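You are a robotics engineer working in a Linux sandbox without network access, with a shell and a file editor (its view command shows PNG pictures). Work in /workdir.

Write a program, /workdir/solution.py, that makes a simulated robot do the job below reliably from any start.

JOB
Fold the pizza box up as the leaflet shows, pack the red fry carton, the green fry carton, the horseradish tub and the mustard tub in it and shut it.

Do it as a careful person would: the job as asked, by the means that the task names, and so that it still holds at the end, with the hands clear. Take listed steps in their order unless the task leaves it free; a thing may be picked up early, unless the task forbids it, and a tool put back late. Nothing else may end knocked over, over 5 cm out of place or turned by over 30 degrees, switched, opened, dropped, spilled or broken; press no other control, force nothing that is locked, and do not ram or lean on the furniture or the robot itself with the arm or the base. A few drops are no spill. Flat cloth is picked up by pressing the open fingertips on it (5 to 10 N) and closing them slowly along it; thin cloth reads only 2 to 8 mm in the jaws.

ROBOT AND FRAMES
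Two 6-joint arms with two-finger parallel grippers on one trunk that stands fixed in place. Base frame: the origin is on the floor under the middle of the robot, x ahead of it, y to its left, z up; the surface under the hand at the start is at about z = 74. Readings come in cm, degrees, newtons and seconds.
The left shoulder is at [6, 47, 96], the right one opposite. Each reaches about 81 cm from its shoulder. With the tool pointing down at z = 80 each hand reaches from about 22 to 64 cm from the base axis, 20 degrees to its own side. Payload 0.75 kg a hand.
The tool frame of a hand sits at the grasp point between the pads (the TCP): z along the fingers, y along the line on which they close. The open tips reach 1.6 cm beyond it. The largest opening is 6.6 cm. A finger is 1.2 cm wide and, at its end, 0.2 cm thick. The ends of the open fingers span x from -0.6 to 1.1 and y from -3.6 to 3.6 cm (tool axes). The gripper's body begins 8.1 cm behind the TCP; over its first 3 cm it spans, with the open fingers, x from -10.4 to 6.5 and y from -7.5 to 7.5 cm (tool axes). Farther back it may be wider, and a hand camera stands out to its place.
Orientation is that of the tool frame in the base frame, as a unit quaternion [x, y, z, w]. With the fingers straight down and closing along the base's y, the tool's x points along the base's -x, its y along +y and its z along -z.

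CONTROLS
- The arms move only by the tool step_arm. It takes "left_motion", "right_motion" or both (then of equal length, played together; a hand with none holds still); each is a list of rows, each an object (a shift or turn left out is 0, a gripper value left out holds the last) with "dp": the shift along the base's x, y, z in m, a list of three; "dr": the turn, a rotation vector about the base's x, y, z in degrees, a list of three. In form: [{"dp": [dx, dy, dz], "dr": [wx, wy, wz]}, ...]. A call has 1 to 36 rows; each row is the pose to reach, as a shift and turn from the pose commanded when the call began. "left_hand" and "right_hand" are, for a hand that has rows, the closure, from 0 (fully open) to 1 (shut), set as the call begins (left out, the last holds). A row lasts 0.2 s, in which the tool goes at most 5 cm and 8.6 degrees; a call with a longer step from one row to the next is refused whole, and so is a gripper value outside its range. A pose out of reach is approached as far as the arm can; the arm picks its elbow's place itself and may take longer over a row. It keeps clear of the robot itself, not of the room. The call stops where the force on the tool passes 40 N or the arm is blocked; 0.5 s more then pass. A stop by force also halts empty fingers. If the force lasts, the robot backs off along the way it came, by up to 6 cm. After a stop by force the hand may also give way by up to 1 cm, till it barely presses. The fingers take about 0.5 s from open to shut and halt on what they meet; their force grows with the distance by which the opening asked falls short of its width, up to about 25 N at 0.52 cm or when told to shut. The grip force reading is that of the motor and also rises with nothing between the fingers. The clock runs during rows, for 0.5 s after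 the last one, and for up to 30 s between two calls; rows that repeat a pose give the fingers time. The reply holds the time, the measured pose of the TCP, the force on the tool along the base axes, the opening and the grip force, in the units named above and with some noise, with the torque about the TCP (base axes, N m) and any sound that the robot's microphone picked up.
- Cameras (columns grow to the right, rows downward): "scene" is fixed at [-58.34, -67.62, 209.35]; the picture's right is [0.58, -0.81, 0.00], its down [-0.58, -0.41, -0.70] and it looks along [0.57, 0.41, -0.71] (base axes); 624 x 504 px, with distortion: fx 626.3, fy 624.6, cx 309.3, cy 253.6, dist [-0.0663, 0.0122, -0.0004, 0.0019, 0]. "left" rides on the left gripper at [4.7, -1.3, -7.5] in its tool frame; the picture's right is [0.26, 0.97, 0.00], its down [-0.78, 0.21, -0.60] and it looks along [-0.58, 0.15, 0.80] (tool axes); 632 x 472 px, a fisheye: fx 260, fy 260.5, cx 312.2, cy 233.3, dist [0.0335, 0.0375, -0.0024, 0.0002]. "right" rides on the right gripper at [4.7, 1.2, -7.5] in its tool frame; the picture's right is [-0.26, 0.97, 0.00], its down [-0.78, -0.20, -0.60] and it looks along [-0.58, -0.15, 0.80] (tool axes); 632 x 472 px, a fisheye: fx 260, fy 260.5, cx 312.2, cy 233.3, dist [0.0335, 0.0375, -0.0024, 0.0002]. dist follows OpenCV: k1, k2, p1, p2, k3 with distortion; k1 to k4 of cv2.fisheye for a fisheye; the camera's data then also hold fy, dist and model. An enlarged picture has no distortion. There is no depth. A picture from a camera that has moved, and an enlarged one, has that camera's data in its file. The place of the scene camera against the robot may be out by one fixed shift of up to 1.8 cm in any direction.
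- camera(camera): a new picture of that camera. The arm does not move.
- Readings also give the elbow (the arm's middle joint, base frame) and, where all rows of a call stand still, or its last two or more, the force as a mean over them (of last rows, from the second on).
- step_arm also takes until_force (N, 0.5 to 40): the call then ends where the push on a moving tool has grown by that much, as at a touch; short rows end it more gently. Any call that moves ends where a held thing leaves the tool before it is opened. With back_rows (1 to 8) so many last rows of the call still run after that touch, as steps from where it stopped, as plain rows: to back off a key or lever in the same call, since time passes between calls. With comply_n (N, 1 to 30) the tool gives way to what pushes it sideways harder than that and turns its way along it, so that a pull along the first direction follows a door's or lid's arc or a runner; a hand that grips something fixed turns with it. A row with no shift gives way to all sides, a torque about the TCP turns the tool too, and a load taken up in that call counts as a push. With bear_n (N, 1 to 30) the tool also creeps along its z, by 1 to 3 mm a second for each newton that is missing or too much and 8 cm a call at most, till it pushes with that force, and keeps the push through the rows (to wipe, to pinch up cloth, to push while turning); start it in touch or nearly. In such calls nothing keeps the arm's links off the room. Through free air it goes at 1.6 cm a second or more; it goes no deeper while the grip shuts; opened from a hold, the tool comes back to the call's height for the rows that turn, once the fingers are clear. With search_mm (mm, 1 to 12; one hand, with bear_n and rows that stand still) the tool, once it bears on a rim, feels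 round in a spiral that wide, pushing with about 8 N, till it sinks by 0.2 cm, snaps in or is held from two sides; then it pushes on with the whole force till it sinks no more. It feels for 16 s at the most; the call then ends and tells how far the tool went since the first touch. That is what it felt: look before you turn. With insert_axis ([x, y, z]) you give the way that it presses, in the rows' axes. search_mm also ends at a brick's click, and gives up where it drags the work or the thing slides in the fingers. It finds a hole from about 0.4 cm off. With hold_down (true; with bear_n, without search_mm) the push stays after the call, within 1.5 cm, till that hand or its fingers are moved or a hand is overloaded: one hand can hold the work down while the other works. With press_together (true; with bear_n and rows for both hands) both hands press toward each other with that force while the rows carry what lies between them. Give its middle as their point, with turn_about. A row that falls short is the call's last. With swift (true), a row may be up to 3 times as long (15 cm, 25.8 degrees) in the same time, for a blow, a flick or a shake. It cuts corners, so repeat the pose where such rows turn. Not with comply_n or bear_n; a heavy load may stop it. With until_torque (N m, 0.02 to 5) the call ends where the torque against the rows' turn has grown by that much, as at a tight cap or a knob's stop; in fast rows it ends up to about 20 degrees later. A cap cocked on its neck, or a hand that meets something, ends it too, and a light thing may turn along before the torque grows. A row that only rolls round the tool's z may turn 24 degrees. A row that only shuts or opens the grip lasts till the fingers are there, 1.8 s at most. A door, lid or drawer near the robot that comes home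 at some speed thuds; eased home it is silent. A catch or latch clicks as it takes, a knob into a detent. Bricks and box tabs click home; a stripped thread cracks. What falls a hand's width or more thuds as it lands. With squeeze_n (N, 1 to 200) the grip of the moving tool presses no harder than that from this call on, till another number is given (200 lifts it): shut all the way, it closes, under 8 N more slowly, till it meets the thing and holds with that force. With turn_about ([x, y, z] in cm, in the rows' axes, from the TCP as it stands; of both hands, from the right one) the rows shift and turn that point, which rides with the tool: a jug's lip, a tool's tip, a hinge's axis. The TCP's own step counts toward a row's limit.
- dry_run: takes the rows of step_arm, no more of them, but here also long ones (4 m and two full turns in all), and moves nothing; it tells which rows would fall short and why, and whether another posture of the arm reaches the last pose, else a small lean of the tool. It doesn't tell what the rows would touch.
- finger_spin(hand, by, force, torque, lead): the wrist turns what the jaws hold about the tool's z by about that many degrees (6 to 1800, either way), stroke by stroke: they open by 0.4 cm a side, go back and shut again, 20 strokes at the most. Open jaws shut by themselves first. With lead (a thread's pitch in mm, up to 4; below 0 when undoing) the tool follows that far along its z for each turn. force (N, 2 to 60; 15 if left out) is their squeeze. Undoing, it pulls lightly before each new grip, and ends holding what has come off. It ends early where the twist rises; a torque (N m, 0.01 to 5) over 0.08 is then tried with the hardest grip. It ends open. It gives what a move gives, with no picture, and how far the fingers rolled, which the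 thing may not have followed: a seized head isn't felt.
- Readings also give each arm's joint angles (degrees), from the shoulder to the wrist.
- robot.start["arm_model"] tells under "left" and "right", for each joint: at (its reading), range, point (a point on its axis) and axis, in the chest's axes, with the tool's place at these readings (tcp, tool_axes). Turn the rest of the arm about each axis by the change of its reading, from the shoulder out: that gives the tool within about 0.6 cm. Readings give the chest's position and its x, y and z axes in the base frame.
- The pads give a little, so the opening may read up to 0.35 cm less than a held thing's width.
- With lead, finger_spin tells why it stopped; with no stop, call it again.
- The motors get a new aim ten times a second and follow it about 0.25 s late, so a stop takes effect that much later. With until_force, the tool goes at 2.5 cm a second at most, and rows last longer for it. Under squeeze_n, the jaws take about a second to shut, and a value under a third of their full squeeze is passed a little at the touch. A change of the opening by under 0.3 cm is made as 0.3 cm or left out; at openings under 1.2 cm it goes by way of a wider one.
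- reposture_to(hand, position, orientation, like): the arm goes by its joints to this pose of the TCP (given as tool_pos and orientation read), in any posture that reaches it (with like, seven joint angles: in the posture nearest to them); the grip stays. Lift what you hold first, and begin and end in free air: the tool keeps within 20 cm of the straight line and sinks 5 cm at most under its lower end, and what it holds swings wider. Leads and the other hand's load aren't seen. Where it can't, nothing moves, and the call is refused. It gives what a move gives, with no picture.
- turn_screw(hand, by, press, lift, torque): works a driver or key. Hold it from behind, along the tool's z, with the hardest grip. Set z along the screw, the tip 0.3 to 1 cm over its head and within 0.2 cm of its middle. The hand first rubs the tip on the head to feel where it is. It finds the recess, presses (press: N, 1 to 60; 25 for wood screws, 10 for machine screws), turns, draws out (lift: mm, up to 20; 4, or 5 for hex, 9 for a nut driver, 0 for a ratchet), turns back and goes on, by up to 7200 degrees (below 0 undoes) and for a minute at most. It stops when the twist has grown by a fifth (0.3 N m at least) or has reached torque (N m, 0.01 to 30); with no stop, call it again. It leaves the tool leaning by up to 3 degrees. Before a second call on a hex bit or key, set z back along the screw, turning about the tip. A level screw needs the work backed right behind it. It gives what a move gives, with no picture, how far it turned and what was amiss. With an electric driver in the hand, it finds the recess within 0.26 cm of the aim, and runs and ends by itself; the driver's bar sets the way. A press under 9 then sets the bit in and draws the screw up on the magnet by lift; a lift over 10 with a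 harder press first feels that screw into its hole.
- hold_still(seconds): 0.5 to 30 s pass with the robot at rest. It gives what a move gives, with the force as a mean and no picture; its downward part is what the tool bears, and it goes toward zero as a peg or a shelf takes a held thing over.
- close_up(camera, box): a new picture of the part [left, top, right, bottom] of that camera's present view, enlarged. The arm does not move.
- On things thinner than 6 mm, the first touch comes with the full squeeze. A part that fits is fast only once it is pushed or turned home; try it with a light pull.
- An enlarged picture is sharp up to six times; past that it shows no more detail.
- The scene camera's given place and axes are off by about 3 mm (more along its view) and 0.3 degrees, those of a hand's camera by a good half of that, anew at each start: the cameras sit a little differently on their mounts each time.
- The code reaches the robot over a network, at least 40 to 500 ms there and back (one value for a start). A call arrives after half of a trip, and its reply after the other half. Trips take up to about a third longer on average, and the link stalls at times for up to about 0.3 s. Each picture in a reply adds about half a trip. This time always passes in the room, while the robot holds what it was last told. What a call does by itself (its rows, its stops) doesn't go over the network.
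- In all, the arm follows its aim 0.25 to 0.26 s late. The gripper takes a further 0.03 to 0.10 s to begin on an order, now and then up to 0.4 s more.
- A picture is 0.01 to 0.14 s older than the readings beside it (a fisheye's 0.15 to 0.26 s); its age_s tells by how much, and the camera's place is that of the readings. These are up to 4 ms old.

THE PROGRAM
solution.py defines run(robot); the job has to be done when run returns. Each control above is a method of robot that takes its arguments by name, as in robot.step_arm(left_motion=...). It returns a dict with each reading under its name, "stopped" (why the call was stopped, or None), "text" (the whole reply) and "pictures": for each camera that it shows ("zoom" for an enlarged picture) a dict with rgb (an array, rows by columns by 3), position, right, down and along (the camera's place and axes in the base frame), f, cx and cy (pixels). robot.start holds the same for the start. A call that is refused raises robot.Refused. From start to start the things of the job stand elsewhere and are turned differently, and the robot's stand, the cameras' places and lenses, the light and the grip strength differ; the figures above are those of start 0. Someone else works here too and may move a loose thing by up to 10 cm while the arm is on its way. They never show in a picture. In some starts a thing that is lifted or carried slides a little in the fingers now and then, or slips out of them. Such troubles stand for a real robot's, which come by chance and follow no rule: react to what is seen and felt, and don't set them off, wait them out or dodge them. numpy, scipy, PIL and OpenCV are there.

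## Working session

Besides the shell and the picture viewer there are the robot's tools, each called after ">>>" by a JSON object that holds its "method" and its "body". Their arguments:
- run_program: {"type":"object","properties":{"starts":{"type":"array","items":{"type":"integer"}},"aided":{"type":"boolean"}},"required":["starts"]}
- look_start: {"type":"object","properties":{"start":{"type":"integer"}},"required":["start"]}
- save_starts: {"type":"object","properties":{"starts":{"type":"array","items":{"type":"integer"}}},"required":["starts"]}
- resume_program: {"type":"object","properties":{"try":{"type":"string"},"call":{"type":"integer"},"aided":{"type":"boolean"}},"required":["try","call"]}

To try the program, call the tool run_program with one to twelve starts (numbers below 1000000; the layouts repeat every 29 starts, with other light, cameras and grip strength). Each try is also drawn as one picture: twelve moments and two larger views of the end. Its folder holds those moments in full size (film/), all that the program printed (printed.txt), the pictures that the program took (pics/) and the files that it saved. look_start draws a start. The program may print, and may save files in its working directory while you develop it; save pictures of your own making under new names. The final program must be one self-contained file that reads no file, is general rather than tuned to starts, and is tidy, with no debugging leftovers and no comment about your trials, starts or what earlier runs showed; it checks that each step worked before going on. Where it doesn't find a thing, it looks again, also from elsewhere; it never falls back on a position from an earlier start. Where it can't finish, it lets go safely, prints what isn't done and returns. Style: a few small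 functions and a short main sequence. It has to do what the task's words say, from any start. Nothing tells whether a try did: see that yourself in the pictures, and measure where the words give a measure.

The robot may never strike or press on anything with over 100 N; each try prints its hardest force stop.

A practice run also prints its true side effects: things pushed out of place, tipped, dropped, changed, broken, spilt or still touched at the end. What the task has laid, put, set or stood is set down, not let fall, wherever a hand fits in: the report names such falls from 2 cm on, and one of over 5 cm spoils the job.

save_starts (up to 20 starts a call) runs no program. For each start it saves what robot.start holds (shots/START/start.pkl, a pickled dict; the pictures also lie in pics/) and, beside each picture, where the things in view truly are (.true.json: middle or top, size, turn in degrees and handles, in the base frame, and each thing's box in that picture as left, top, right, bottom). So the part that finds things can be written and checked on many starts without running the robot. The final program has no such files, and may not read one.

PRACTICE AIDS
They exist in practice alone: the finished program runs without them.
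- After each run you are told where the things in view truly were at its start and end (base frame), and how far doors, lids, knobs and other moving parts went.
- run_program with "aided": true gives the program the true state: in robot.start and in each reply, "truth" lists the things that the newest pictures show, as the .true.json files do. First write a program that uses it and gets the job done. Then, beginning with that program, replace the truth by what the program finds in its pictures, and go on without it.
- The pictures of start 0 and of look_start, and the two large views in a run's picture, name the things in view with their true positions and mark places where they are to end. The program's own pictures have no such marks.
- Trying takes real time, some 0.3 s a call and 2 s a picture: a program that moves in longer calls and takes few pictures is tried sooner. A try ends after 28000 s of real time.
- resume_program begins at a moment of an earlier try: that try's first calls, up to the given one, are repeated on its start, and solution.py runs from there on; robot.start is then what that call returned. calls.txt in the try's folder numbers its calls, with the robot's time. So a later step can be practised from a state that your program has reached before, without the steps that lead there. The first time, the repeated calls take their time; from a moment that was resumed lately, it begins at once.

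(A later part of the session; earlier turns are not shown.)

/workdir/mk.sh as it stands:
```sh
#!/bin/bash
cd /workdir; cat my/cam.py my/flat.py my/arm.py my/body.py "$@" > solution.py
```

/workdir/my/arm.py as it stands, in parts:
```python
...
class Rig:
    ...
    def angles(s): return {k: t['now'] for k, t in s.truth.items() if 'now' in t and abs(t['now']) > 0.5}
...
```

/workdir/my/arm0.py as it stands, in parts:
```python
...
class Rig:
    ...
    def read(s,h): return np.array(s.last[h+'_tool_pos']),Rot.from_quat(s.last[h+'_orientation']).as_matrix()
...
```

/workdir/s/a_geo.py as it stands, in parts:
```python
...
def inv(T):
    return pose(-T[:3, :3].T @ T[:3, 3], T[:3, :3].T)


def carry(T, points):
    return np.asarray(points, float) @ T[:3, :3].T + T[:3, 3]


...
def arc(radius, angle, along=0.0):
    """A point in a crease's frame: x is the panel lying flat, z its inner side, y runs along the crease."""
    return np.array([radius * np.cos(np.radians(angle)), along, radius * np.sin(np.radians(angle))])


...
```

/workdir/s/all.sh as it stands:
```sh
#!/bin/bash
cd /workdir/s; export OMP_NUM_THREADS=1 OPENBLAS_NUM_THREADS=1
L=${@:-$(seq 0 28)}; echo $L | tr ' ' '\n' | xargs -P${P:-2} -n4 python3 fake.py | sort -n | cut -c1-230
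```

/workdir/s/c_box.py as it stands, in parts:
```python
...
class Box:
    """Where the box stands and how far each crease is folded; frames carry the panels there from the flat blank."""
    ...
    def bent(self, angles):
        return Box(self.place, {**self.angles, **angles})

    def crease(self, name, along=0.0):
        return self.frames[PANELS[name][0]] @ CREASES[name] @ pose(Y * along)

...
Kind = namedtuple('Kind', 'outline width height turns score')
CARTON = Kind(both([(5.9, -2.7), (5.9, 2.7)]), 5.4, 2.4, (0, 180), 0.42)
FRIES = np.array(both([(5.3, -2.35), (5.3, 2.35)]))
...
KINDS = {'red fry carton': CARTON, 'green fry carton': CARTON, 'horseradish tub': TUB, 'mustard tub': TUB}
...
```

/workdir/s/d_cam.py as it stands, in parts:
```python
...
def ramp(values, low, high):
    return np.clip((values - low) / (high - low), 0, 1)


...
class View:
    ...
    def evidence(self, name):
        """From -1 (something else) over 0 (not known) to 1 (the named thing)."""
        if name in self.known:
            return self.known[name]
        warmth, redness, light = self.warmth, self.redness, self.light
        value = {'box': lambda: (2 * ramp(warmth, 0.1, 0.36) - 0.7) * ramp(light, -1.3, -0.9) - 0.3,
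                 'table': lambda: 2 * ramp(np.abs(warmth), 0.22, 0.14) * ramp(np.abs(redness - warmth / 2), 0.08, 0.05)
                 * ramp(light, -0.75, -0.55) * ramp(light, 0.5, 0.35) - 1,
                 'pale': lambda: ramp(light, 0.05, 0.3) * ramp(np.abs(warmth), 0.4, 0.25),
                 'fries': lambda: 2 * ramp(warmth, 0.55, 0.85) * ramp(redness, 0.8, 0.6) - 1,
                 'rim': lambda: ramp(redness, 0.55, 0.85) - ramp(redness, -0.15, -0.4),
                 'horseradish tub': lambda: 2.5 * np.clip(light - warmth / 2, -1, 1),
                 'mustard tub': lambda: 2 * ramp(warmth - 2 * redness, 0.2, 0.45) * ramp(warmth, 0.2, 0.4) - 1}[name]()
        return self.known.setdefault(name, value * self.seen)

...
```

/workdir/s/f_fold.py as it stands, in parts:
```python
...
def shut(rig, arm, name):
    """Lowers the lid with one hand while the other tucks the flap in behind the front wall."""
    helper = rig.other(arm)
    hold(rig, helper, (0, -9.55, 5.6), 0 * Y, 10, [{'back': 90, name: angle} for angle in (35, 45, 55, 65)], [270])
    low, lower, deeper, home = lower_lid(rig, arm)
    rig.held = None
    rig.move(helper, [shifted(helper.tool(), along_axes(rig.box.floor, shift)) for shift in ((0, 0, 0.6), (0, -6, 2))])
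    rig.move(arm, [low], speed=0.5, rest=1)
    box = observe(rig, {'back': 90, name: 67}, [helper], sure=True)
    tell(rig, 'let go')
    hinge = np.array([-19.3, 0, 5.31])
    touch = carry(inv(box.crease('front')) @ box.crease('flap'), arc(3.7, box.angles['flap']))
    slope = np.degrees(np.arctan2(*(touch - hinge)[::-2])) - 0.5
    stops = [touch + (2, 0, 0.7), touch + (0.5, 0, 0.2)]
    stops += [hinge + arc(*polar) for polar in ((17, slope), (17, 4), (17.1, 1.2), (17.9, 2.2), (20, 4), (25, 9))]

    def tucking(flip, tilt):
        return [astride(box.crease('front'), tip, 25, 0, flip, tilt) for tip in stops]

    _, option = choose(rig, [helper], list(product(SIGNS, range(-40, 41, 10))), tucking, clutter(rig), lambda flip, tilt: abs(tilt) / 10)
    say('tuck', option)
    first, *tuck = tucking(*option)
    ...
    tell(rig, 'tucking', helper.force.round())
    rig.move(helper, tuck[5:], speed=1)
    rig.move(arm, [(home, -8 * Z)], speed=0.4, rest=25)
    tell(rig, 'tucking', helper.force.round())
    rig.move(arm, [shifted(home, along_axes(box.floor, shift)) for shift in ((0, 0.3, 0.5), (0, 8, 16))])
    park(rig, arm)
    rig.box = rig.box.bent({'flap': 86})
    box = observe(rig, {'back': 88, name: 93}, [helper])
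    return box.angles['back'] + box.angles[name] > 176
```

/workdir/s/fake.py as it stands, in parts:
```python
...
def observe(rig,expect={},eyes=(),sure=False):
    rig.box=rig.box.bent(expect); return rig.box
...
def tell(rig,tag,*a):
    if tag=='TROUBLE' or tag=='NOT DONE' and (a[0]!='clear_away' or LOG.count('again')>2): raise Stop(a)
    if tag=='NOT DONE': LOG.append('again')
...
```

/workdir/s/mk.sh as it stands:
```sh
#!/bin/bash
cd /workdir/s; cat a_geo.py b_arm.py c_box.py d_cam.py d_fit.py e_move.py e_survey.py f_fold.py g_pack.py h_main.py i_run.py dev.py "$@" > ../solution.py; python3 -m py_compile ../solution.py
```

```bash
cd /workdir/s; cat g_pack.py; cat fake.py
```

```text
# ---------------------------------------------------------------- moving the things

REACH = 57


def reach(arm, T):
    return np.linalg.norm((T[:3, 3] - arm.shoulder)[:2])


def nearer(rig, T):
    return min(rig.arms, key=lambda arm: reach(arm, T))


def gripping(T, spin, lean, flip):
    return T @ leaning(0.45 * Z, spin, lean, flip)


def carrying(rig, arm, name, A, B):
    """The lowest way from the grip A to over the grip B that keeps the load and the hand clear of everything."""
    things, load = around(rig, name), carry(inv(A) @ rig.items[name], np.r_[TOPS[name], TOPS[name] * (1, 1, 0)])
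    tree, card = cKDTree(things), cKDTree(rig.box.points())
    for height, part, bulge, share in product(np.arange(3, 24, 2.5), (0.75, 0.5), (0, 5, -5, 9), (0.5, 0.2, 0.8)):
        up = shifted(A, height * Z)
        middle = nudge(up, gap(A, B) * (part, part, 0, share, share, share) + (bulge, 0, 0, 0, 0, 0))
        stops = [shifted(A, 3 * Z), up, middle, shifted(B, min(height, 10) * Z)]
        way = [nudge(P, gap(P, Q) * k / 7) for P, Q in zip(stops, stops[1:]) for k in range(8)]
        if all(card.query(carry(T, load))[0].min() > 0.5 for T in way[:8]) and all(tree.query(carry(T, load))[0].min() > 1.8 for T in way[7:]):
            readings = [arm.solve(T) for T in way]
            if all(q is not None for q in readings) and all(room(rig, arm, q, things) > 0 for q in readings[7:]):
                return stops
    raise Failed(f'there is no free way for the {name}')


def slipped(rig, arm, name, grasp):
    """How far a thing has slid sideways in the fingers from the given frame in the tool."""
    middle = carry(arm.tool() @ grasp, KINDS[name].height * Z)
    score, place = spot([hand_view(rig, arm)], name, grid(middle[:2], (9, 9), 0.15, middle[2] - TABLE))
    slip, across = np.r_[place[:2] - middle[:2], 0], unit(np.cross(arm.tool()[:3, 1], Z))
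    say('slipped', name, round(score, 2), slip, slip @ across)
    return across * (slip @ across) * (score > KINDS[name].score and 0.25 < abs(slip @ across) < 2.5)


def transfer(rig, name, goal):
    """Carries a thing to the frame goal and sets it down; tells whether it arrived in the fingers."""
    kind, arm, things = KINDS[name], nearer(rig, rig.items[name]), around(rig, name)

    def ends(spin, end, lean, flip):
        return gripping(rig.items[name], spin, lean, flip), gripping(goal, end, lean, flip)

    def poses(*option):
        A, B = ends(*option)
        return [A, shifted(A, 8 * Z), shifted(B, 8 * Z), B]

    def cost(spin, end, lean, flip):
        A, B = ends(spin, end, lean, flip)
        return lean / 15 + abs(gap(A, B)[5]) / 300 + 2 * max(0, 2 - cdist(carry(A, [(0.3, 3.8, 1), (0.3, -3.8, 1)]), things).min())

    _, option = choose(rig, [arm], list(product(kind.turns, (0, 180), (0, 10, 20, 30), SIGNS)), poses, things, cost)
    approach(rig, arm, lambda: shifted(ends(*option)[0], 5 * Z), OPEN, lambda: locate(rig, name, arm))
    start, end = ends(*option)
    way = carrying(rig, arm, name, start, end)
    say('transfer', name, option, way[2][:3, 3])
    rig.move(arm, [shifted(start, 2.5 * Z), start], speed=1.2, rest=1)
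    rig.move(arm, [start], grip=0, squeeze_n=10, rest=6)
    tell(rig, 'gripped', arm.width)
    if abs(arm.width - kind.width + 0.2) < 0.5:
        rig.move(arm, way, speed=2, spin=5, rest=1)
        tell(rig, 'over', arm.width)
    arrived = abs(arm.width - kind.width + 0.2) < 0.5
    if arrived:
        rig.settle(arm, way[-1])
        if np.linalg.norm(goal[:3, 3] - rig.box.floor[:3, 3]) < 9:
            observe(rig, eyes=[arm])
        end = shifted(end, -slipped(rig, arm, name, inv(start) @ rig.items[name]))
        rig.settle(arm, shifted(end, (way[-1][2, 3] - end[2, 3]) * Z))
        rig.move(arm, [shifted(end, 1.5 * Z), (end, -Z)], speed=1.2, rest=2)
        rig.items[name] = goal
    T = arm.tool(arm.goal)
    rig.move(arm, [T, T, T, T, shifted(T, 7 * Z)], grip=kind.width + 0.8, squeeze_n=200, speed=1.5)
    locate(rig, name, arm)
    tell(rig, 'set down', arrived)
    return arrived


def stations(rig):
    """Where the box is to stand for folding and for packing; it keeps the way round that it lies."""
    way, ahead = -np.sign(rig.box.floor[1, 1]), max(36, rig.edge + 7.5)
    return (max(39.5, rig.edge + 9), 10 * way, 90 + 90 * way), (ahead, 0.8 + (2.6 - (ahead - 36) / 3) * way, 90 + 90 * way)


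def work_area(rig):
    """Points on the table that the blank on its way to be folded and the fingers at its ends will take up."""
    flat, station = Box((0, 0, 0)).points() - TABLE * Z, standing(*stations(rig)[0])
    swept = [carry(nudge(rig.box.floor, gap(rig.box.floor, station) * share), flat) for share in np.linspace(0, 1, 7)]
    return np.concatenate([*swept, carry(station, np.r_[filled(both([(3, -25), (3, -20)])), filled(both([(3, 36), (3, 41.5)]))])])[:, :2]


def open_lid(rig):
    """The points on the table that the lid will overhang once the box stands ready for packing."""
    lid = Box(stations(rig)[1], {'back': 34, 'flap': 63, ('wing', 1): 95, ('wing', -1): 95}).points()
    return lid[lid[:, 2] > TABLE + 7, :2]


def covered(rig, name):
    """Whether the open lid will be in the way of taking a thing."""
    T, lid = rig.items[name], open_lid(rig)
    return cdist(T[None, :2, 3], lid).min() < 7.8 or cdist(carry(T, TOPS[name])[:, :2], lid).min() < 1.2


def free_spot(rig, name, area, sliding):
    """The best place for a thing: near to where it is, clear of the area and all else, and easy to take it from."""
    T = rig.items[name]
    arm, taken = nearer(rig, T), cKDTree(np.r_[area, clutter(rig, name)[:, :2], rig.barred, open_lid(rig)])
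    shifts = np.array(list(product(range(-30, 31), repeat=2)))
    places = T[:2, 3] + shifts
    distance = np.linalg.norm(places - arm.shoulder[:2], axis=1)
    ease = np.min([cdist(places, open_lid(rig)).min(1) - 8, REACH - 0.5 - distance, distance - 21, places[:, 0] - rig.edge, taken.query(places)[0] - 2.5], 0)
    shifts, ease, found = shifts[ease > 0], ease[ease > 0], []
    for yaw in (0,) if sliding or KINDS[name] is TUB else range(-90, 90, 10):
        turned = pose(T[:3, 3], turn(Z * yaw) @ T[:3, :3])
        clear = taken.query(carry(turned, TOPS[name])[:, :2] + shifts[:, None])[0].min(1) - 0.75
        price = np.linalg.norm(shifts, axis=1) / 12 + abs(yaw) / 200 - np.minimum(ease, 2.5) / 2 - np.minimum(clear, 2) + 9 * (clear < 0)
        found.append((price.min(), shifted(turned, (*shifts[price.argmin()], 0))))
    return min(found, key=lambda entry: entry[0])[1]


def make_room(rig, name, area):
    """Carries a thing to a free spot, or slides it there in stages if it is too far off to be taken."""
    arm = nearer(rig, rig.items[name])
    spots = [x * X + KINDS[name].height * Z for x in ((0, 3, -3) if KINDS[name] is CARTON else (0,))]
    if reach(arm, rig.items[name]) < REACH:
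        say('room', name, rig.items[name][:2, 3], free_spot(rig, name, area, False)[:2, 3])
        transfer(rig, name, free_spot(rig, name, area, False))
    for _ in range(5):
        if reach(arm, rig.items[name]) < REACH:
            return
        step = gap(rig.items[name], free_spot(rig, name, area, True))
        goal = nudge(rig.items[name], step * min(1, (7 if reach(arm, rig.items[name]) > 69 else 12) / np.linalg.norm(step)))
        say('room', name, rig.items[name][:2, 3], goal[:2, 3])
        if slide(rig, {arm: spots}, lambda: rig.items[name], goal, 2.5, 3, lambda: locate(rig, name, arm)):
            rig.items[name] = goal
            locate(rig, name, arm)


def clear_away(rig, name):
    """Sees to it that a thing is not in the way of the folding, nor under the open lid."""
    def clear():
        return cdist(carry(rig.items[name], TOPS[name])[:, :2], area).min() > 0.7 and not covered(rig, name)

    area = work_area(rig)
    if not clear():
        park(rig, rig.other(nearer(rig, rig.items[name])))
        make_room(rig, name, area)
    return clear()


def shove(rig, name, to):
    """Pushes a carton along the box's floor till its middle is at y = to."""
    start = carry(inv(rig.box.floor), rig.items[name][:3, 3])

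    def at(lean, flip, y, height=1.0):
        return rig.box.floor @ leaning(np.array([start[0], y - 3.3, height]), 270, lean, flip)

    arm = rig.front
    park(rig, rig.other(arm))
    _, option = choose(rig, [arm], list(product((10, 15, 5, 20), SIGNS)), lambda *o: [at(*o, start[1] - 1, 7), at(*o, start[1] - 1), at(*o, to)],
                       around(rig), lambda lean, flip: abs(lean - 10) / 10)
    say('shove', option)
    approach(rig, arm, lambda: at(*option, start[1] - 1, 5), OPEN)
    rig.move(arm, [at(*option, start[1] - 1), at(*option, to)], speed=0.8, rest=2)
    rig.move(arm, [at(*option, to - 0.7), at(*option, to - 0.7, 7)], speed=1.5)
    rig.items[name] = shifted(rig.items[name], along_axes(rig.box.floor, Y * (to - start[1])))
    observe(rig, eyes=[arm])
    locate(rig, name, arm)
    tell(rig, 'shoved')


BERTHS = {  # name: (x, y, yaw) where it is set down in the box, and the y at which it is to end
    'red fry carton': (0, 3.5, 0, 6.3), 'green fry carton': (0, -0.9, 0, 0.9),
    'horseradish tub': (-3.7, -4.9, 90, -4.9), 'mustard tub': (3.7, -4.9, 90, -4.9)}


def pack(rig, name):
    """Sets a thing in the box and pushes it home."""
    x, y, yaw, home = BERTHS[name]

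    def off():
        T = inv(rig.box.floor) @ rig.items[name]
        return np.r_[T[:2, 3] - (x, home), T[1, 0] * (KINDS[name] is CARTON)]

    if KINDS[name] is TUB or np.any(np.abs(off()) > (2.2, 4, 0.4)):
        inside = rig.items[name][2, 3] > TABLE
        if not inside and (covered(rig, name) or reach(nearer(rig, rig.items[name]), rig.items[name]) > REACH):
            rig.station = stations(rig)[0 if covered(rig, name) else 1]
            drag(rig)
            park(rig, rig.other(nearer(rig, rig.items[name])))
            make_room(rig, name, np.r_[rig.box.points(), Box(stations(rig)[1], rig.box.angles).points()][:, :2])
        rig.station = stations(rig)[1]
        drag(rig)
        park(rig, rig.other(nearer(rig, rig.items[name])))
        transfer(rig, name, rig.box.floor @ pose((x, y, CARD), turn(Z * yaw)))
    if KINDS[name] is TUB:
        return np.all(np.abs(off()) < (2.2, 1.2, 1))
    if np.all(np.abs(off()) < (2.2, 4, 0.4)) and (off()[1] < -0.5 or abs(off()[2]) > 0.15):
        shove(rig, name, home)
    return np.all(np.abs(off()) < (2.2, 4, 0.15)) and off()[1] > -0.9


"""Offline stand-in: perfect arm, box that does what is expected."""
exec(open('/workdir/s/lib.py').read())
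import traceback
class Fake:
    class Refused(Exception): pass
    def __init__(s,n): s.start=start(n); s.clock=0; s.rig=None; s.n=0; s.truth={}
    def reply(s):
        r={'stopped':None,'text':'click','clock':s.clock}; s.n+=1
        for a in s.rig.arms:
            q=np.zeros(7); q[JOINTS]=a.goal; r[a.name+'_joint angles']=q; r[a.name+'_wrist_force']=[0,0,0]; r[a.name+'_finger_gap']=a.width
        return r
    def step_arm(s,**k):
        for a in s.rig.arms:
            if a.name+'_hand' in k: a.width={11:5.9,10:5.05}.get(k.get('squeeze_n'),OPEN*(1-k[a.name+'_hand']))
            if k.get(a.name+'_hand')==1: a.width=max(a.width,0.8 if sys._getframe(3).f_code.co_name in ('crimp','roll_front') else 0.2)
            if sys._getframe(3).f_code.co_name=='fold_ear' and a.width>5: a.width=0.2
            rows=k.get(a.name+'_motion')
            if rows: n=len(rows)
        s.clock+=0.2*n+0.8; return s.reply()
    def hold_still(s,seconds): s.clock+=seconds; return s.reply()
    def reposture_to(s,**k): return s.reply()
def slipped(*a): return np.zeros(3)
def observe(rig,expect={},eyes=(),sure=False):
    rig.box=rig.box.bent(expect); return rig.box
def locate(*a): pass
def tell(rig,tag,*a):
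    if tag=='TROUBLE' or tag=='NOT DONE' and (a[0]!='clear_away' or LOG.count('again')>2): raise Stop(a)
    if tag=='NOT DONE': LOG.append('again')
class Stop(Exception): pass
def save(*a): pass
LOG=[]
def say(*a):
    LOG.append(' '.join(map(str,a)))
Rig.note=_note
_choose=choose
def choose(rig,arms,options,poses,things,cost=lambda *o:0,alone=False):
    try: return _choose(rig,arms,options,poses,things,cost,alone)
    except Failed:
        R=[(a,trial(a,poses(*o))) for a,o in product(arms,options)]; R=[(a,r) for a,r in R if r is not None]
        if not R:
            k=max(next((k for k in range(1,len(P)+1) if trial(a,P[:k]) is None)) for a,P in ((a,poses(*o)) for a,o in product(arms,options)))
            raise Failed(f'no reach (pose {k-1})')
        raise Failed('no room: %d reach, things %.1f, with other arm %.1f'%(len(R),*[max(min(room(rig,a,q,things,OPEN,FINGERS,al) for q in r) for a,r in R) for al in (True,False)]))
def prepared(n):
    f=Fake(n); rig=Rig(f); f.rig=rig; T=things(n); b=T['pizza box']; f.truth=T
    rig.box=Box((*b['centre'][:2],b['yaw']))
    for name in KINDS: rig.items[name]=trueitem(rig,name)
    fn=f'/tmp/chart{n}.pkl'
    if not os.path.exists(fn):
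        rig.arms[0].error,rig.arms[1].error,rig.scene_error=pickle.load(open('/tmp/cal.pkl','rb'))[n]
        V=[View(rig,rig.scene)]+[View(rig,f.start['pictures'][a.name],a) for a in rig.arms]; _chart(rig,V)
        pickle.dump((rig.edge,rig.fixed,rig.barred),open(fn,'wb'))
    rig.edge,rig.fixed,rig.barred=pickle.load(open(fn,'rb'))
    for a in rig.arms: a.error=np.zeros(15)
    global hand_view,overview,close_view,fit
    hand_view=close_view=fit=lambda *a,**k:None; overview=lambda rig:[]
    calibrate(rig,[])
    for a in rig.arms: park(rig,a)
    return rig
def where(e): return [(x.name,x.lineno) for x in traceback.extract_tb(e.__traceback__) if x.name not in ('<module>','ensure','job','work')]
def survey(rig): pass
def peek(*a): pass
def work(rig):
    global Rig
    keep=Rig; Rig=lambda robot: rig
    try: job(rig.robot)
    finally: Rig=keep
if __name__=='__main__':
  for n in map(int,[a for a in sys.argv[1:] if a!='-v']):
    t=time.time(); LOG.clear(); rig=prepared(n)
    try: work(rig); out=f'ok {rig.robot.clock:.0f}s {rig.robot.n} calls'
    except Stop as e: out=f'FAILED {e} {[l for l in LOG if l[:2]=="--"][-1:]}'
    if '-v' in sys.argv: print('\n'.join(LOG))
    print(n,'edge',rig.edge,out,[l[5:8]+('!' if l.endswith('False') else '%.0f'%np.linalg.norm(np.diff(np.array(re.findall(r'-?[\d.]+',l),float).reshape(2,2),axis=0))) for l in LOG if l[:4]=='room'],'cpu',round(time.time()-t),flush=True)
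```

```bash
cd /workdir/s; cp -r /workdir/s /workdir/s_bak_1410
python3 - <<'E'
import re
def sub(fn,a,b):
    s=open(fn).read(); assert s.count(a)==1,(fn,a,s.count(a)); open(fn,'w').write(s.replace(a,b))
sub('d_cam.py',"2 * ramp(warmth, 0.55, 0.85) * ramp(redness, 0.8, 0.6) - 1","2 * ramp(warmth + light / 2, 0.55, 0.72) * ramp(redness, 0.8, 0.6) - 1")
sub('c_box.py',"(0, 180), 0.42)","(0, 180), 0.48)")
sub('g_pack.py',"(score > KINDS[name].score and 0.25 < abs(slip @ across) < 2.5)","(score > 0.6 and 0.5 < abs(slip @ across) < 2.5)")
sub('f_fold.py',"""    box = observe(rig, {'back': 90, name: 67}, [helper], sure=True)
    tell(rig, 'let go')
    hinge = np.array([-19.3, 0, 5.31])
    touch = carry(inv(box.crease('front')) @ box.crease('flap'), arc(3.7, box.angles['flap']))
    slope = np.degrees(np.arctan2(*(touch - hinge)[::-2])) - 0.5
""","""    rig.box = rig.box.bent({'back': 90})
    box = observe(rig, {name: 67}, [helper], sure=True)
    tell(rig, 'let go')
    hinge = np.array([-19.3, 0, 5.31])
    fold, touch = carry(inv(box.crease('front')) @ box.crease('flap'), [0 * X, arc(3.7, box.angles['flap'])])
    slope = np.degrees(np.arctan2(*(fold - hinge)[::-2])) - 10
""")
sub('f_fold.py',"""    return box.angles['back'] + box.angles[name] > 176
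""","""    if box.angles['back'] + box.angles[name] > 176:
        return True
    observe(rig, {'flap': 50}, [helper])
    return False
""")
E
cat > /tmp/q.py <<'E'
exec(open('/workdir/s/lib.py').read())
for fl in (64,55,45,30,86):
  box=Box((40,0,0),{'back':90,'lid':67,'flap':fl,'front':89.5})
  hinge = np.array([-19.3, 0, 5.31])
  fold, touch = carry(inv(box.crease('front')) @ box.crease('flap'), [0 * X, arc(3.7, box.angles['flap'])])
  print(fl,fold,touch,np.degrees(np.arctan2(*(fold - hinge)[::-2])) - 10,np.degrees(np.arctan2(*(touch - hinge)[::-2])) - .5, np.linalg.norm(touch-hinge))
E
./mk.sh; python3 /tmp/q.py; cat lib.py; grep -h "let go" -B2 ../runs/078_start*/res.txt | cut -c1-200 | head -60
```

```text
64 [-2.45  0.   12.46] [ 0.34  0.   10.03] 12.999999999999947 13.023101900857096 20.197629086062967
55 [-2.45  0.   12.46] [ 0.68  0.   10.5 ] 12.999999999999947 14.058353509754149 20.64591293720524
45 [-2.45  0.   12.46] [ 0.98  0.   11.07] 12.999999999999947 15.3702415666717 21.079288420349542
30 [-2.45  0.   12.46] [ 1.22  0.   12.01] 12.999999999999947 17.582988981134445 21.58372442792227
86 [-2.45  0.   12.46] [-0.77  0.    9.16] 12.999999999999947 11.251331726718126 18.9215861299847
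import pickle,time,json,glob,sys,re
for f in ('a_geo','b_arm','c_box','d_cam','d_fit','e_move','e_survey','f_fold','g_pack','h_main','i_run','dev'): exec(compile(open(f'/workdir/s/{f}.py').read(),f,'exec'))
say=lambda *a: None
def start(n): return pickle.load(open(f'/workdir/shots/{n}/start.pkl','rb'))
def things(n):
    T={}
    for f in glob.glob(f'/workdir/shots/{n}/pics/*.true.json'):
        for t in json.load(open(f))['things']: T[t['name']]=t
    return T
_files={}
def picfile(run,p):
    if run not in _files: _files[run]=[(f,json.load(open(f))) for f in sorted(glob.glob(f'/workdir/runs/{run}/pics/*.json'),key=lambda f:int(f.split('/')[-1].split('_')[0])) if 'true' not in f]
    n,cam=p['file'].split('_'); n=int(n)
    if n==0: return f'/workdir/runs/{run}/pics/000_{cam}.png'
    return [f for f,j in _files[run] if not f.split('/')[-1].startswith('000')][p['k']][:-4]+'png'
def revive(run,r):
    rig=restore(r['state']); keep=[(a.q,a.width) for a in rig.arms]; V=[]
    for m in r['views']:
        for a,(q,w) in zip(rig.arms,m['arms']): a.q,a.width=q,w
        V.append(View(rig,{**m['picture'],'rgb':cv2.imread(picfile(run,m['picture']))[...,::-1]},{None:None,**{a.name:a for a in rig.arms}}[m['arm']]))
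    for a,(q,w) in zip(rig.arms,keep): a.q,a.width=q,w
    return rig,V
def draw(rig,v,reach=.4,size=(400,300)):
    im=v.picture['rgb'][...,::-1].copy(); c=Contour(rig.box,v,reach); rim=rig.box.rim()
    for p,f in zip(v.pixels(rim[0][c.index]+c.face*rim[2][c.index]),c.found): cv2.circle(im,tuple(p.astype(int).tolist()),2,(0,255,0) if f else (0,0,255),-1)
    return cv2.resize(im,size,interpolation=cv2.INTER_AREA)
def show(ims,cols):
    ims=[im if im.ndim==3 else cv2.cvtColor(np.clip((im+1)*127,0,255).astype(np.uint8),cv2.COLOR_GRAY2BGR) for im in ims]
    ims=[cv2.resize(im,ims[0].shape[1::-1]) for im in ims]; ims+=[ims[0]*0]*(-len(ims)%cols)
    cv2.imwrite('/workdir/my/a.png',np.vstack([np.hstack(ims[k:k+cols]) for k in range(0,len(ims),cols)]))
[589 1058s] lid [  4. -10.   8.] | 38.0 6.9 74.9 -172.0 4 inner=99 back=6 lid=85 flap=146
  seen off 595 [-0.05 -4.1   0.36] 0.59 lid 60/92 flap 67/148 W- 94/70
[595 1062s] let go | 36.2 9.1 74.1 -174.0  back=0 lid=92 flap=148
--
shut (-1, 0)
[679 1339s] lid [ 1. -3. -4.] | 36.4 2.9 74.1 -174.0  back=90 lid=53 BE-=90
[684 1345s] let go | 36.4 3.0 74.1 -174.0  lid=65
--
[628 1291s] lid [ 1. -2. -3.] | 35.4 4.6 74.1 -171.0  back=90 lid=52
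  seen off 633 [ 0.26 -0.28 -0.16] 0.66
[633 1297s] let go | 35.4 4.6 74.1 -171.0  lid=68
--
[582 1121s] lid [-0. -5.  1.] | 36.6 4.4 74.1 -175.0  back=26 lid=110 W+=146 W-=146 BE-=110
  seen off 587 [ 0.24 -1.13  0.01] 0.64 back 80/29 lid 72/115 W+ 97/155 W- 95/156 BE- 96/111
[587 1126s] let go | 36.5 4.5 74.1 -175.0  back=29 lid=115 W+=155 BE+=112 W-=156
--
[626 1214s] lid [-3. -8. 10.] | 37.5 6.7 74.1 -173.0  front=90 back=43 lid=93 W+=140 W-=141 BE-=110
  seen off 632 [ 0.27 -1.29  0.16] 0.62 back 79/34 lid 73/112 W+ 97/156 W- 95/157 BE- 96/111
[632 1219s] let go | 36.5 7.5 74.1 -174.0  back=34 lid=112 W+=156 BE+=112 W-=157
--
[631 1145s] lid [ 1. -1. -2.] | 35.4 4.8 74.1 -175.0  back=90 lid=50
  seen off 636 [ 0.33 -0.09  0.31] 0.70
[636 1150s] let go | 35.4 4.8 74.1 -175.0  lid=65
--
[588 1022s] lid [ 0.  3. -3.] | 36.3 -3.1 74.1 -8.0  back=90 lid=50
  seen off 594 [ 0.   -0.23  0.23] 0.60
[594 1026s] let go | 36.1 -3.4 74.1 -8.0  lid=63 BE-=92
--
[567 1157s] lid [ 6. -9.  5.] | 40.3 8.6 74.1 -178.0  front=90 back=-0 lid=85 flap=146 FE-=91
  seen off 573 [-0.78  0.17  0.14] 0.84 back 91/-0 flap 67/149
[573 1162s] let go | 38.2 11.3 74.1 179.0  lid=90 flap=149 BE-=92
--
[534 991s] lid [ 0. -4.  1.] | 37.1 4.3 74.1 -175.0  back=11 lid=125 W+=152 W-=153 BE-=111
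  seen off 540 [ 0.16 -3.77  0.85] 0.62 back 99/14 lid 93/128 W+ 100/163 W- 99/164 BE- 95/111
[540 995s] let go | 37.1 4.3 74.1 -175.0  back=14 lid=128 W+=163 BE+=112 W-=164
--
[589 1111s] lid [  0. -10.   9.] | 38.9 6.0 74.1 -173.0  back=51 lid=85 W+=137 W-=138 BE-=93
  seen off 595 [ 0.13 -1.44  0.3 ] 0.54 back 89/33 lid 64/114 W+ 100/158 W- 99/158 BE- 95/111
[595 1115s] let go | 37.3 7.6 74.1 -175.0  back=33 lid=114 W+=158 W-=158 BE-=111
--
[632 1199s] lid [-2. -8.  6.] | 38.3 9.5 74.1 -176.0  back=39 lid=98 W+=143 W-=143 BE-=111
  seen off 638 [-0.04 -1.28  0.23] 0.54 back 86/33 lid 67/113 W+ 100/157 W- 99/157 BE- 95/112
[638 1204s] let go | 37.9 9.8 74.1 -177.0  back=33 lid=113 W+=157 BE+=112 W-=157
--
shut (-1, 0)
[585 1201s] lid [ 0. -3. -3.] | 35.8 3.4 74.1 -175.0  back=90 lid=55
[590 1207s] let go | 35.8 3.4 74.1 -175.0  lid=69
```

```bash
cd /workdir/s; time ./all.sh 3 18 25 27; ./mk.sh
```

```text
3 edge 23.5 ok 704s 237 calls ['red23', 'gre12', 'hor11'] cpu 30
18 edge 27.5 ok 679s 231 calls ['red7'] cpu 25
25 edge 22.5 ok 696s 235 calls ['red15', 'gre4'] cpu 29
27 edge 27.5 ok 691s 234 calls ['red4', 'gre7'] cpu 27
real	1m52.026s
user	1m51.475s
sys	0m0.486s
```

>>> {"method": "run_program", "body": {"starts": [40,47,49,52,54,55,56,35,42,32,38,44], "aided": true}}

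```text
start 40: the program ran to its end; ended at 1033 s after 564 calls; force stops 1, the hardest at 40 N; side effects: none; picture: runs/080_start40/film.png
truly, at the start (base frame, cm): pizza box middle [44.0, 13.5, 74.1], turned 177.0 degrees; red fry carton middle [42.1, -33.1, 75.2], turned 29.0 degrees; pizza box inside top [44.0, 13.3, 74.3], turned 177.0 degrees; green fry carton middle [70.3, -29.5, 75.2], turned -51.0 degrees; horseradish tub middle [40.6, 45.8, 75.3], turned 60.0 degrees; mustard tub middle [52.9, 41.2, 75.3], turned -7.0 degrees; pizza box right lid wing middle [32.2, -10.5, 74.1], turned to 0.0 degrees (shut 90.0, open 0.0); pizza box right back ear middle [31.7, 1.7, 74.1], turned to 0.0 degrees (shut 90.0, open 0.0); pizza box lid middle [43.0, -10.6, 74.1], turned to 0.0 degrees (shut 90.0, open 0.0); pizza box back wall middle [43.5, 1.1, 74.1], turned to -0.0 degrees (shut 90.0, open 0.0); pizza box right front ear middle [32.8, 26.2, 74.1], turned to -0.0 degrees (shut 90.0, open 0.0); pizza box wall top middle [44.7, 28.8, 74.1], turned to -0.0 degrees (shut 90.0, open 0.0); pizza box front wall middle [44.6, 25.8, 74.1], turned to -0.0 degrees (shut 90.0, open 0.0); pizza box inner wall middle [44.9, 31.7, 74.1], turned to -0.0 degrees (shut 90.0, open 0.0); pizza box lid flap middle [42.4, -22.0, 74.1], turned to 0.0 degrees (shut 90.0, open 0.0); pizza box left lid wing middle [53.7, -11.5, 74.1], turned to 0.0 degrees (shut 90.0, open 0.0)
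truly, at the end (base frame, cm): pizza box middle [37.0, 4.0, 74.1], turned -174.0 degrees; pizza box inside top [37.0, 3.8, 74.3], turned -174.0 degrees; blue peg tin middle [42.0, -51.0, 75.5], turned -90.0 degrees; breaded fry middle [37.3, 56.7, 75.3], turned -93.0 degrees; pizza box wall top middle [36.1, 13.3, 79.5], turned to 80.6 degrees (shut 90.0, open 0.0); pizza box front wall middle [36.0, 13.6, 76.8], turned to 89.5 degrees (shut 90.0, open 0.0); pizza box inner wall middle [36.1, 12.9, 76.9], turned to 98.5 degrees (shut 90.0, open 0.0); clothes peg middle [41.0, -60.5, 74.5], turned -90.0 degrees; breaded fry middle [50.7, 56.7, 75.3], turned -89.0 degrees; pizza box right back ear middle [31.7, -5.9, 76.8], turned to 89.5 degrees (shut 90.0, open 0.0); steel fry tray middle [44.0, 64.5, 74.6], turned -90.0 degrees; breaded fry middle [50.7, 61.9, 75.3], turned -92.0 degrees; pizza box back wall middle [37.9, -5.7, 76.8], turned to 87.8 degrees (shut 90.0, open 0.0); pizza box lid middle [37.0, 3.3, 79.1], turned to 94.3 degrees (shut 90.0, open 0.0); pizza box right side middle [27.8, 3.1, 76.8], turned to 89.6 degrees (shut 90.0, open 0.0); pizza box right lid wing middle [28.6, 2.8, 77.0], turned to 98.0 degrees (shut 90.0, open 0.0)
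truly, parts that move: pizza box right lid wing turns from 90 (shut) to 0 (open) degrees: 0 at the start, -0.2 to 172 on the way, 98 at the end; pizza box right back ear turns from 90 (shut) to 0 (open) degrees: 0 at the start, -40.2 to 167.1 on the way, 89.5 at the end; pizza box lid turns from 90 (shut) to 0 (open) degrees: 0 at the start, -7 to 94.3 on the way, 94.3 at the end; pizza box back wall turns from 90 (shut) to 0 (open) degrees: -0 at the start, -0 to 90.6 on the way, 87.8 at the end; pizza box right front ear turns from 90 (shut) to 0 (open) degrees: -0 at the start, -40.3 to 151.7 on the way, 89.6 at the end; pizza box wall top turns from 90 (shut) to 0 (open) degrees: -0 at the start, -0.1 to 95.5 on the way, 80.6 at the end; pizza box front wall turns from 90 (shut) to 0 (open) degrees: -0 at the start, -0.2 to 90.5 on the way, 89.5 at the end; pizza box inner wall turns from 90 (shut) to 0 (open) degrees: -0 at the start, -0 to 110.6 on the way, 98.5 at the end

start 47: the program ran to its end; ended at 635 s after 377 calls; force stops 3, the hardest at 40 N; side effects: none; picture: runs/080_start47/film.png
truly, at the start (base frame, cm): pizza box middle [49.1, 20.7, 74.1], turned 165.0 degrees; red fry carton middle [44.9, -29.5, 75.2], turned 64.0 degrees; pizza box inside top [49.1, 20.5, 74.3], turned 165.0 degrees; green fry carton middle [59.1, -28.3, 75.2], turned 139.0 degrees; horseradish tub middle [47.8, 50.2, 75.3], turned -128.0 degrees; mustard tub middle [35.4, 41.0, 75.3], turned -158.0 degrees; pizza box right side middle [37.7, 23.7, 74.1], turned to 0.0 degrees (shut 90.0, open 0.0); pizza box right front ear middle [40.8, 35.5, 74.1], turned to -0.0 degrees (shut 90.0, open 0.0); pizza box right lid wing middle [32.5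, -0.2, 74.1], turned to 0.0 degrees (shut 90.0, open 0.0); pizza box front wall middle [52.2, 32.6, 74.1], turned to -0.0 degrees (shut 90.0, open 0.0); pizza box wall top middle [53.0, 35.5, 74.1], turned to -0.0 degrees (shut 90.0, open 0.0); pizza box right back ear middle [34.6, 11.8, 74.1], turned to 0.0 degrees (shut 90.0, open 0.0); pizza box lid middle [43.0, -2.6, 74.1], turned to 0.0 degrees (shut 90.0, open 0.0); pizza box inner wall middle [53.8, 38.4, 74.1], turned to -0.0 degrees (shut 90.0, open 0.0); pizza box lid flap middle [40.1, -13.6, 74.1], turned to 0.0 degrees (shut 90.0, open 0.0); pizza box back wall middle [46.0, 8.8, 74.1], turned to -0.0 degrees (shut 90.0, open 0.0)
truly, at the end (base frame, cm): pizza box middle [39.9, 10.1, 74.1], turned -176.0 degrees; red fry carton middle [46.9, -36.3, 75.2], turned 104.0 degrees; pizza box inside top [39.9, 9.9, 74.3], turned -176.0 degrees; green fry carton middle [59.1, -28.3, 75.2], turned 139.0 degrees; horseradish tub middle [47.8, 50.2, 75.3], turned -128.0 degrees; mustard tub middle [35.4, 41.0, 75.3], turned -158.0 degrees; pizza box wall top middle [39.1, 23.0, 78.7], turned to 39.7 degrees (shut 90.0, open 0.0); pizza box inner wall middle [39.3, 20.6, 80.1], turned to 64.0 degrees (shut 90.0, open 0.0); pizza box right front ear middle [33.0, 19.1, 76.9], turned to 88.5 degrees (shut 90.0, open 0.0); pizza box front wall middle [39.2, 21.4, 76.3], turned to 52.0 degrees (shut 90.0, open 0.0); pizza box lid flap middle [42.2, -25.3, 74.2], turned to 0.2 degrees (shut 90.0, open 0.0); blue peg tin middle [47.0, -46.0, 75.5], turned -90.0 degrees; pizza box left front ear middle [45.9, 19.8, 77.1], turned to 90.8 degrees (shut 90.0, open 0.0); pizza box right lid wing middle [30.7, -15.0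, 74.2], turned to 0.1 degrees (shut 90.0, open 0.0); clothes peg middle [46.0, -55.5, 74.5], turned -90.0 degrees; pizza box right side middle [30.7, 9.5, 76.8], turned to 87.9 degrees (shut 90.0, open 0.0)
truly, parts that move: pizza box right side turns from 90 (shut) to 0 (open) degrees: 0 at the start, 0 to 146.9 on the way, 87.9 at the end; pizza box right front ear turns from 90 (shut) to 0 (open) degrees: -0 at the start, -28.1 to 157.2 on the way, 88.5 at the end; pizza box right lid wing turns from 90 (shut) to 0 (open) degrees: 0 at the start, 0 to 0.2 on the way, 0.1 at the end; pizza box front wall turns from 90 (shut) to 0 (open) degrees: -0 at the start, -0.2 to 90.5 on the way, 52 at the end; pizza box wall top turns from 90 (shut) to 0 (open) degrees: -0 at the start, -1.4 to 73.5 on the way, 39.7 at the end; pizza box right back ear turns from 90 (shut) to 0 (open) degrees: 0 at the start, -28 to 0.1 on the way, -12.8 at the end; pizza box lid turns from 90 (shut) to 0 (open) degrees: 0 at the start, -0.3 to 0 on the way, -0 at the end; pizza box inner wall turns from 90 (shut) to 0 (open) degrees: -0 at the start, -0 to 124.6 on the way, 64 at the end
Stopped: the inner wall would not fold down between the fingers. Not done: roll_front inner, push_ear ('back ear', 1), push_ear ('back ear', -1), raise_lid back, fold_wing ('wing', 1), fold_wing ('wing', -1), fold_flap flap, pack red fry carton, pack green fry carton, pack horseradish tub, pack mustard tub, shut lid

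start 49: the program ran to its end; ended at 1241 s after 648 calls; force stops 0; side effects: none; picture: runs/080_start49/film.png
truly, at the start (base frame, cm): pizza box middle [44.0, 14.4, 74.1], turned 145.0 degrees; red fry carton middle [40.8, -30.6, 75.2], turned -1.0 degrees; pizza box inside top [43.9, 14.3, 74.3], turned 145.0 degrees; green fry carton middle [73.3, -28.2, 75.2], turned -147.0 degrees; horseradish tub middle [61.4, 45.5, 75.3], turned -95.0 degrees; mustard tub middle [42.6, 40.3, 75.3], turned -175.0 degrees; pizza box right front ear middle [41.3, 31.2, 74.1], turned to -0.0 degrees (shut 90.0, open 0.0); pizza box wall top middle [52.7, 27.0, 74.1], turned to -0.0 degrees (shut 90.0, open 0.0); pizza box front wall middle [51.0, 24.5, 74.1], turned to -0.0 degrees (shut 90.0, open 0.0); pizza box inner wall middle [54.4, 29.4, 74.1], turned to -0.0 degrees (shut 90.0, open 0.0); pizza box right side middle [34.3, 21.2, 74.1], turned to 0.0 degrees (shut 90.0, open 0.0); pizza box lid middle [30.2, -5.4, 74.1], turned to 0.0 degrees (shut 90.0, open 0.0); pizza box right lid wing middle [21.1, 0.5, 74.1], turned to 0.0 degrees (shut 90.0, open 0.0); pizza box lid flap middle [23.7, -14.7, 74.1], turned to 0.0 degrees (shut 90.0, open 0.0); pizza box left lid wing middle [38.8, -11.8, 74.1], turned to 0.0 degrees (shut 90.0, open 0.0); pizza box back wall middle [36.9, 4.3, 74.1], turned to -0.0 degrees (shut 90.0, open 0.0)
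truly, at the end (base frame, cm): pizza box middle [35.2, 3.0, 74.1], turned -176.0 degrees; pizza box inside top [35.2, 2.8, 74.3], turned -176.0 degrees; pizza box wall top middle [34.6, 12.3, 79.5], turned to 80.5 degrees (shut 90.0, open 0.0); blue peg tin middle [47.0, -51.0, 75.5], turned -90.0 degrees; breaded fry middle [42.3, 56.7, 75.3], turned -93.0 degrees; pizza box front wall middle [34.6, 12.6, 76.8], turned to 89.5 degrees (shut 90.0, open 0.0); pizza box inner wall middle [34.7, 11.9, 77.0], turned to 98.6 degrees (shut 90.0, open 0.0); pizza box lid flap middle [34.7, 11.5, 76.6], turned to 85.5 degrees (shut 90.0, open 0.0); breaded fry middle [42.3, 61.9, 75.3], turned -89.0 degrees; clothes peg middle [46.0, -60.5, 74.5], turned -90.0 degrees; pizza box right back ear middle [29.6, -6.7, 76.8], turned to 89.5 degrees (shut 90.0, open 0.0); pizza box back wall middle [35.8, -6.8, 76.8], turned to 87.8 degrees (shut 90.0, open 0.0); breaded fry middle [42.3, 67.1, 75.3], turned -92.0 degrees; pizza box right side middle [26.1, 2.4, 76.8], turned to 89.9 degrees (shut 90.0, open 0.0); pizza box lid middle [35.3, 2.3, 79.1], turned to 94.3 degrees (shut 90.0, open 0.0); pizza box right lid wing middle [26.8, 2.0, 77.0], turned to 97.7 degrees (shut 90.0, open 0.0)
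truly, parts that move: pizza box right front ear turns from 90 (shut) to 0 (open) degrees: -0 at the start, -45.4 to 152.8 on the way, 89.6 at the end; pizza box wall top turns from 90 (shut) to 0 (open) degrees: -0 at the start, -0.1 to 96.8 on the way, 80.5 at the end; pizza box front wall turns from 90 (shut) to 0 (open) degrees: -0 at the start, -0.2 to 90.3 on the way, 89.5 at the end; pizza box inner wall turns from 90 (shut) to 0 (open) degrees: -0 at the start, -0 to 109.7 on the way, 98.6 at the end; pizza box right side turns from 90 (shut) to 0 (open) degrees: 0 at the start, 0 to 151 on the way, 89.9 at the end; pizza box lid turns from 90 (shut) to 0 (open) degrees: 0 at the start, -8.1 to 94.3 on the way, 94.3 at the end; pizza box right lid wing turns from 90 (shut) to 0 (open) degrees: 0 at the start, 0 to 172 on the way, 97.7 at the end; pizza box lid flap turns from 90 (shut) to 0 (open) degrees: 0 at the start, -19.6 to 117.4 on the way, 85.5 at the end

start 52: the program ran to its end; ended at 1098 s after 620 calls; force stops 0; side effects: none; picture: runs/080_start52/film.png
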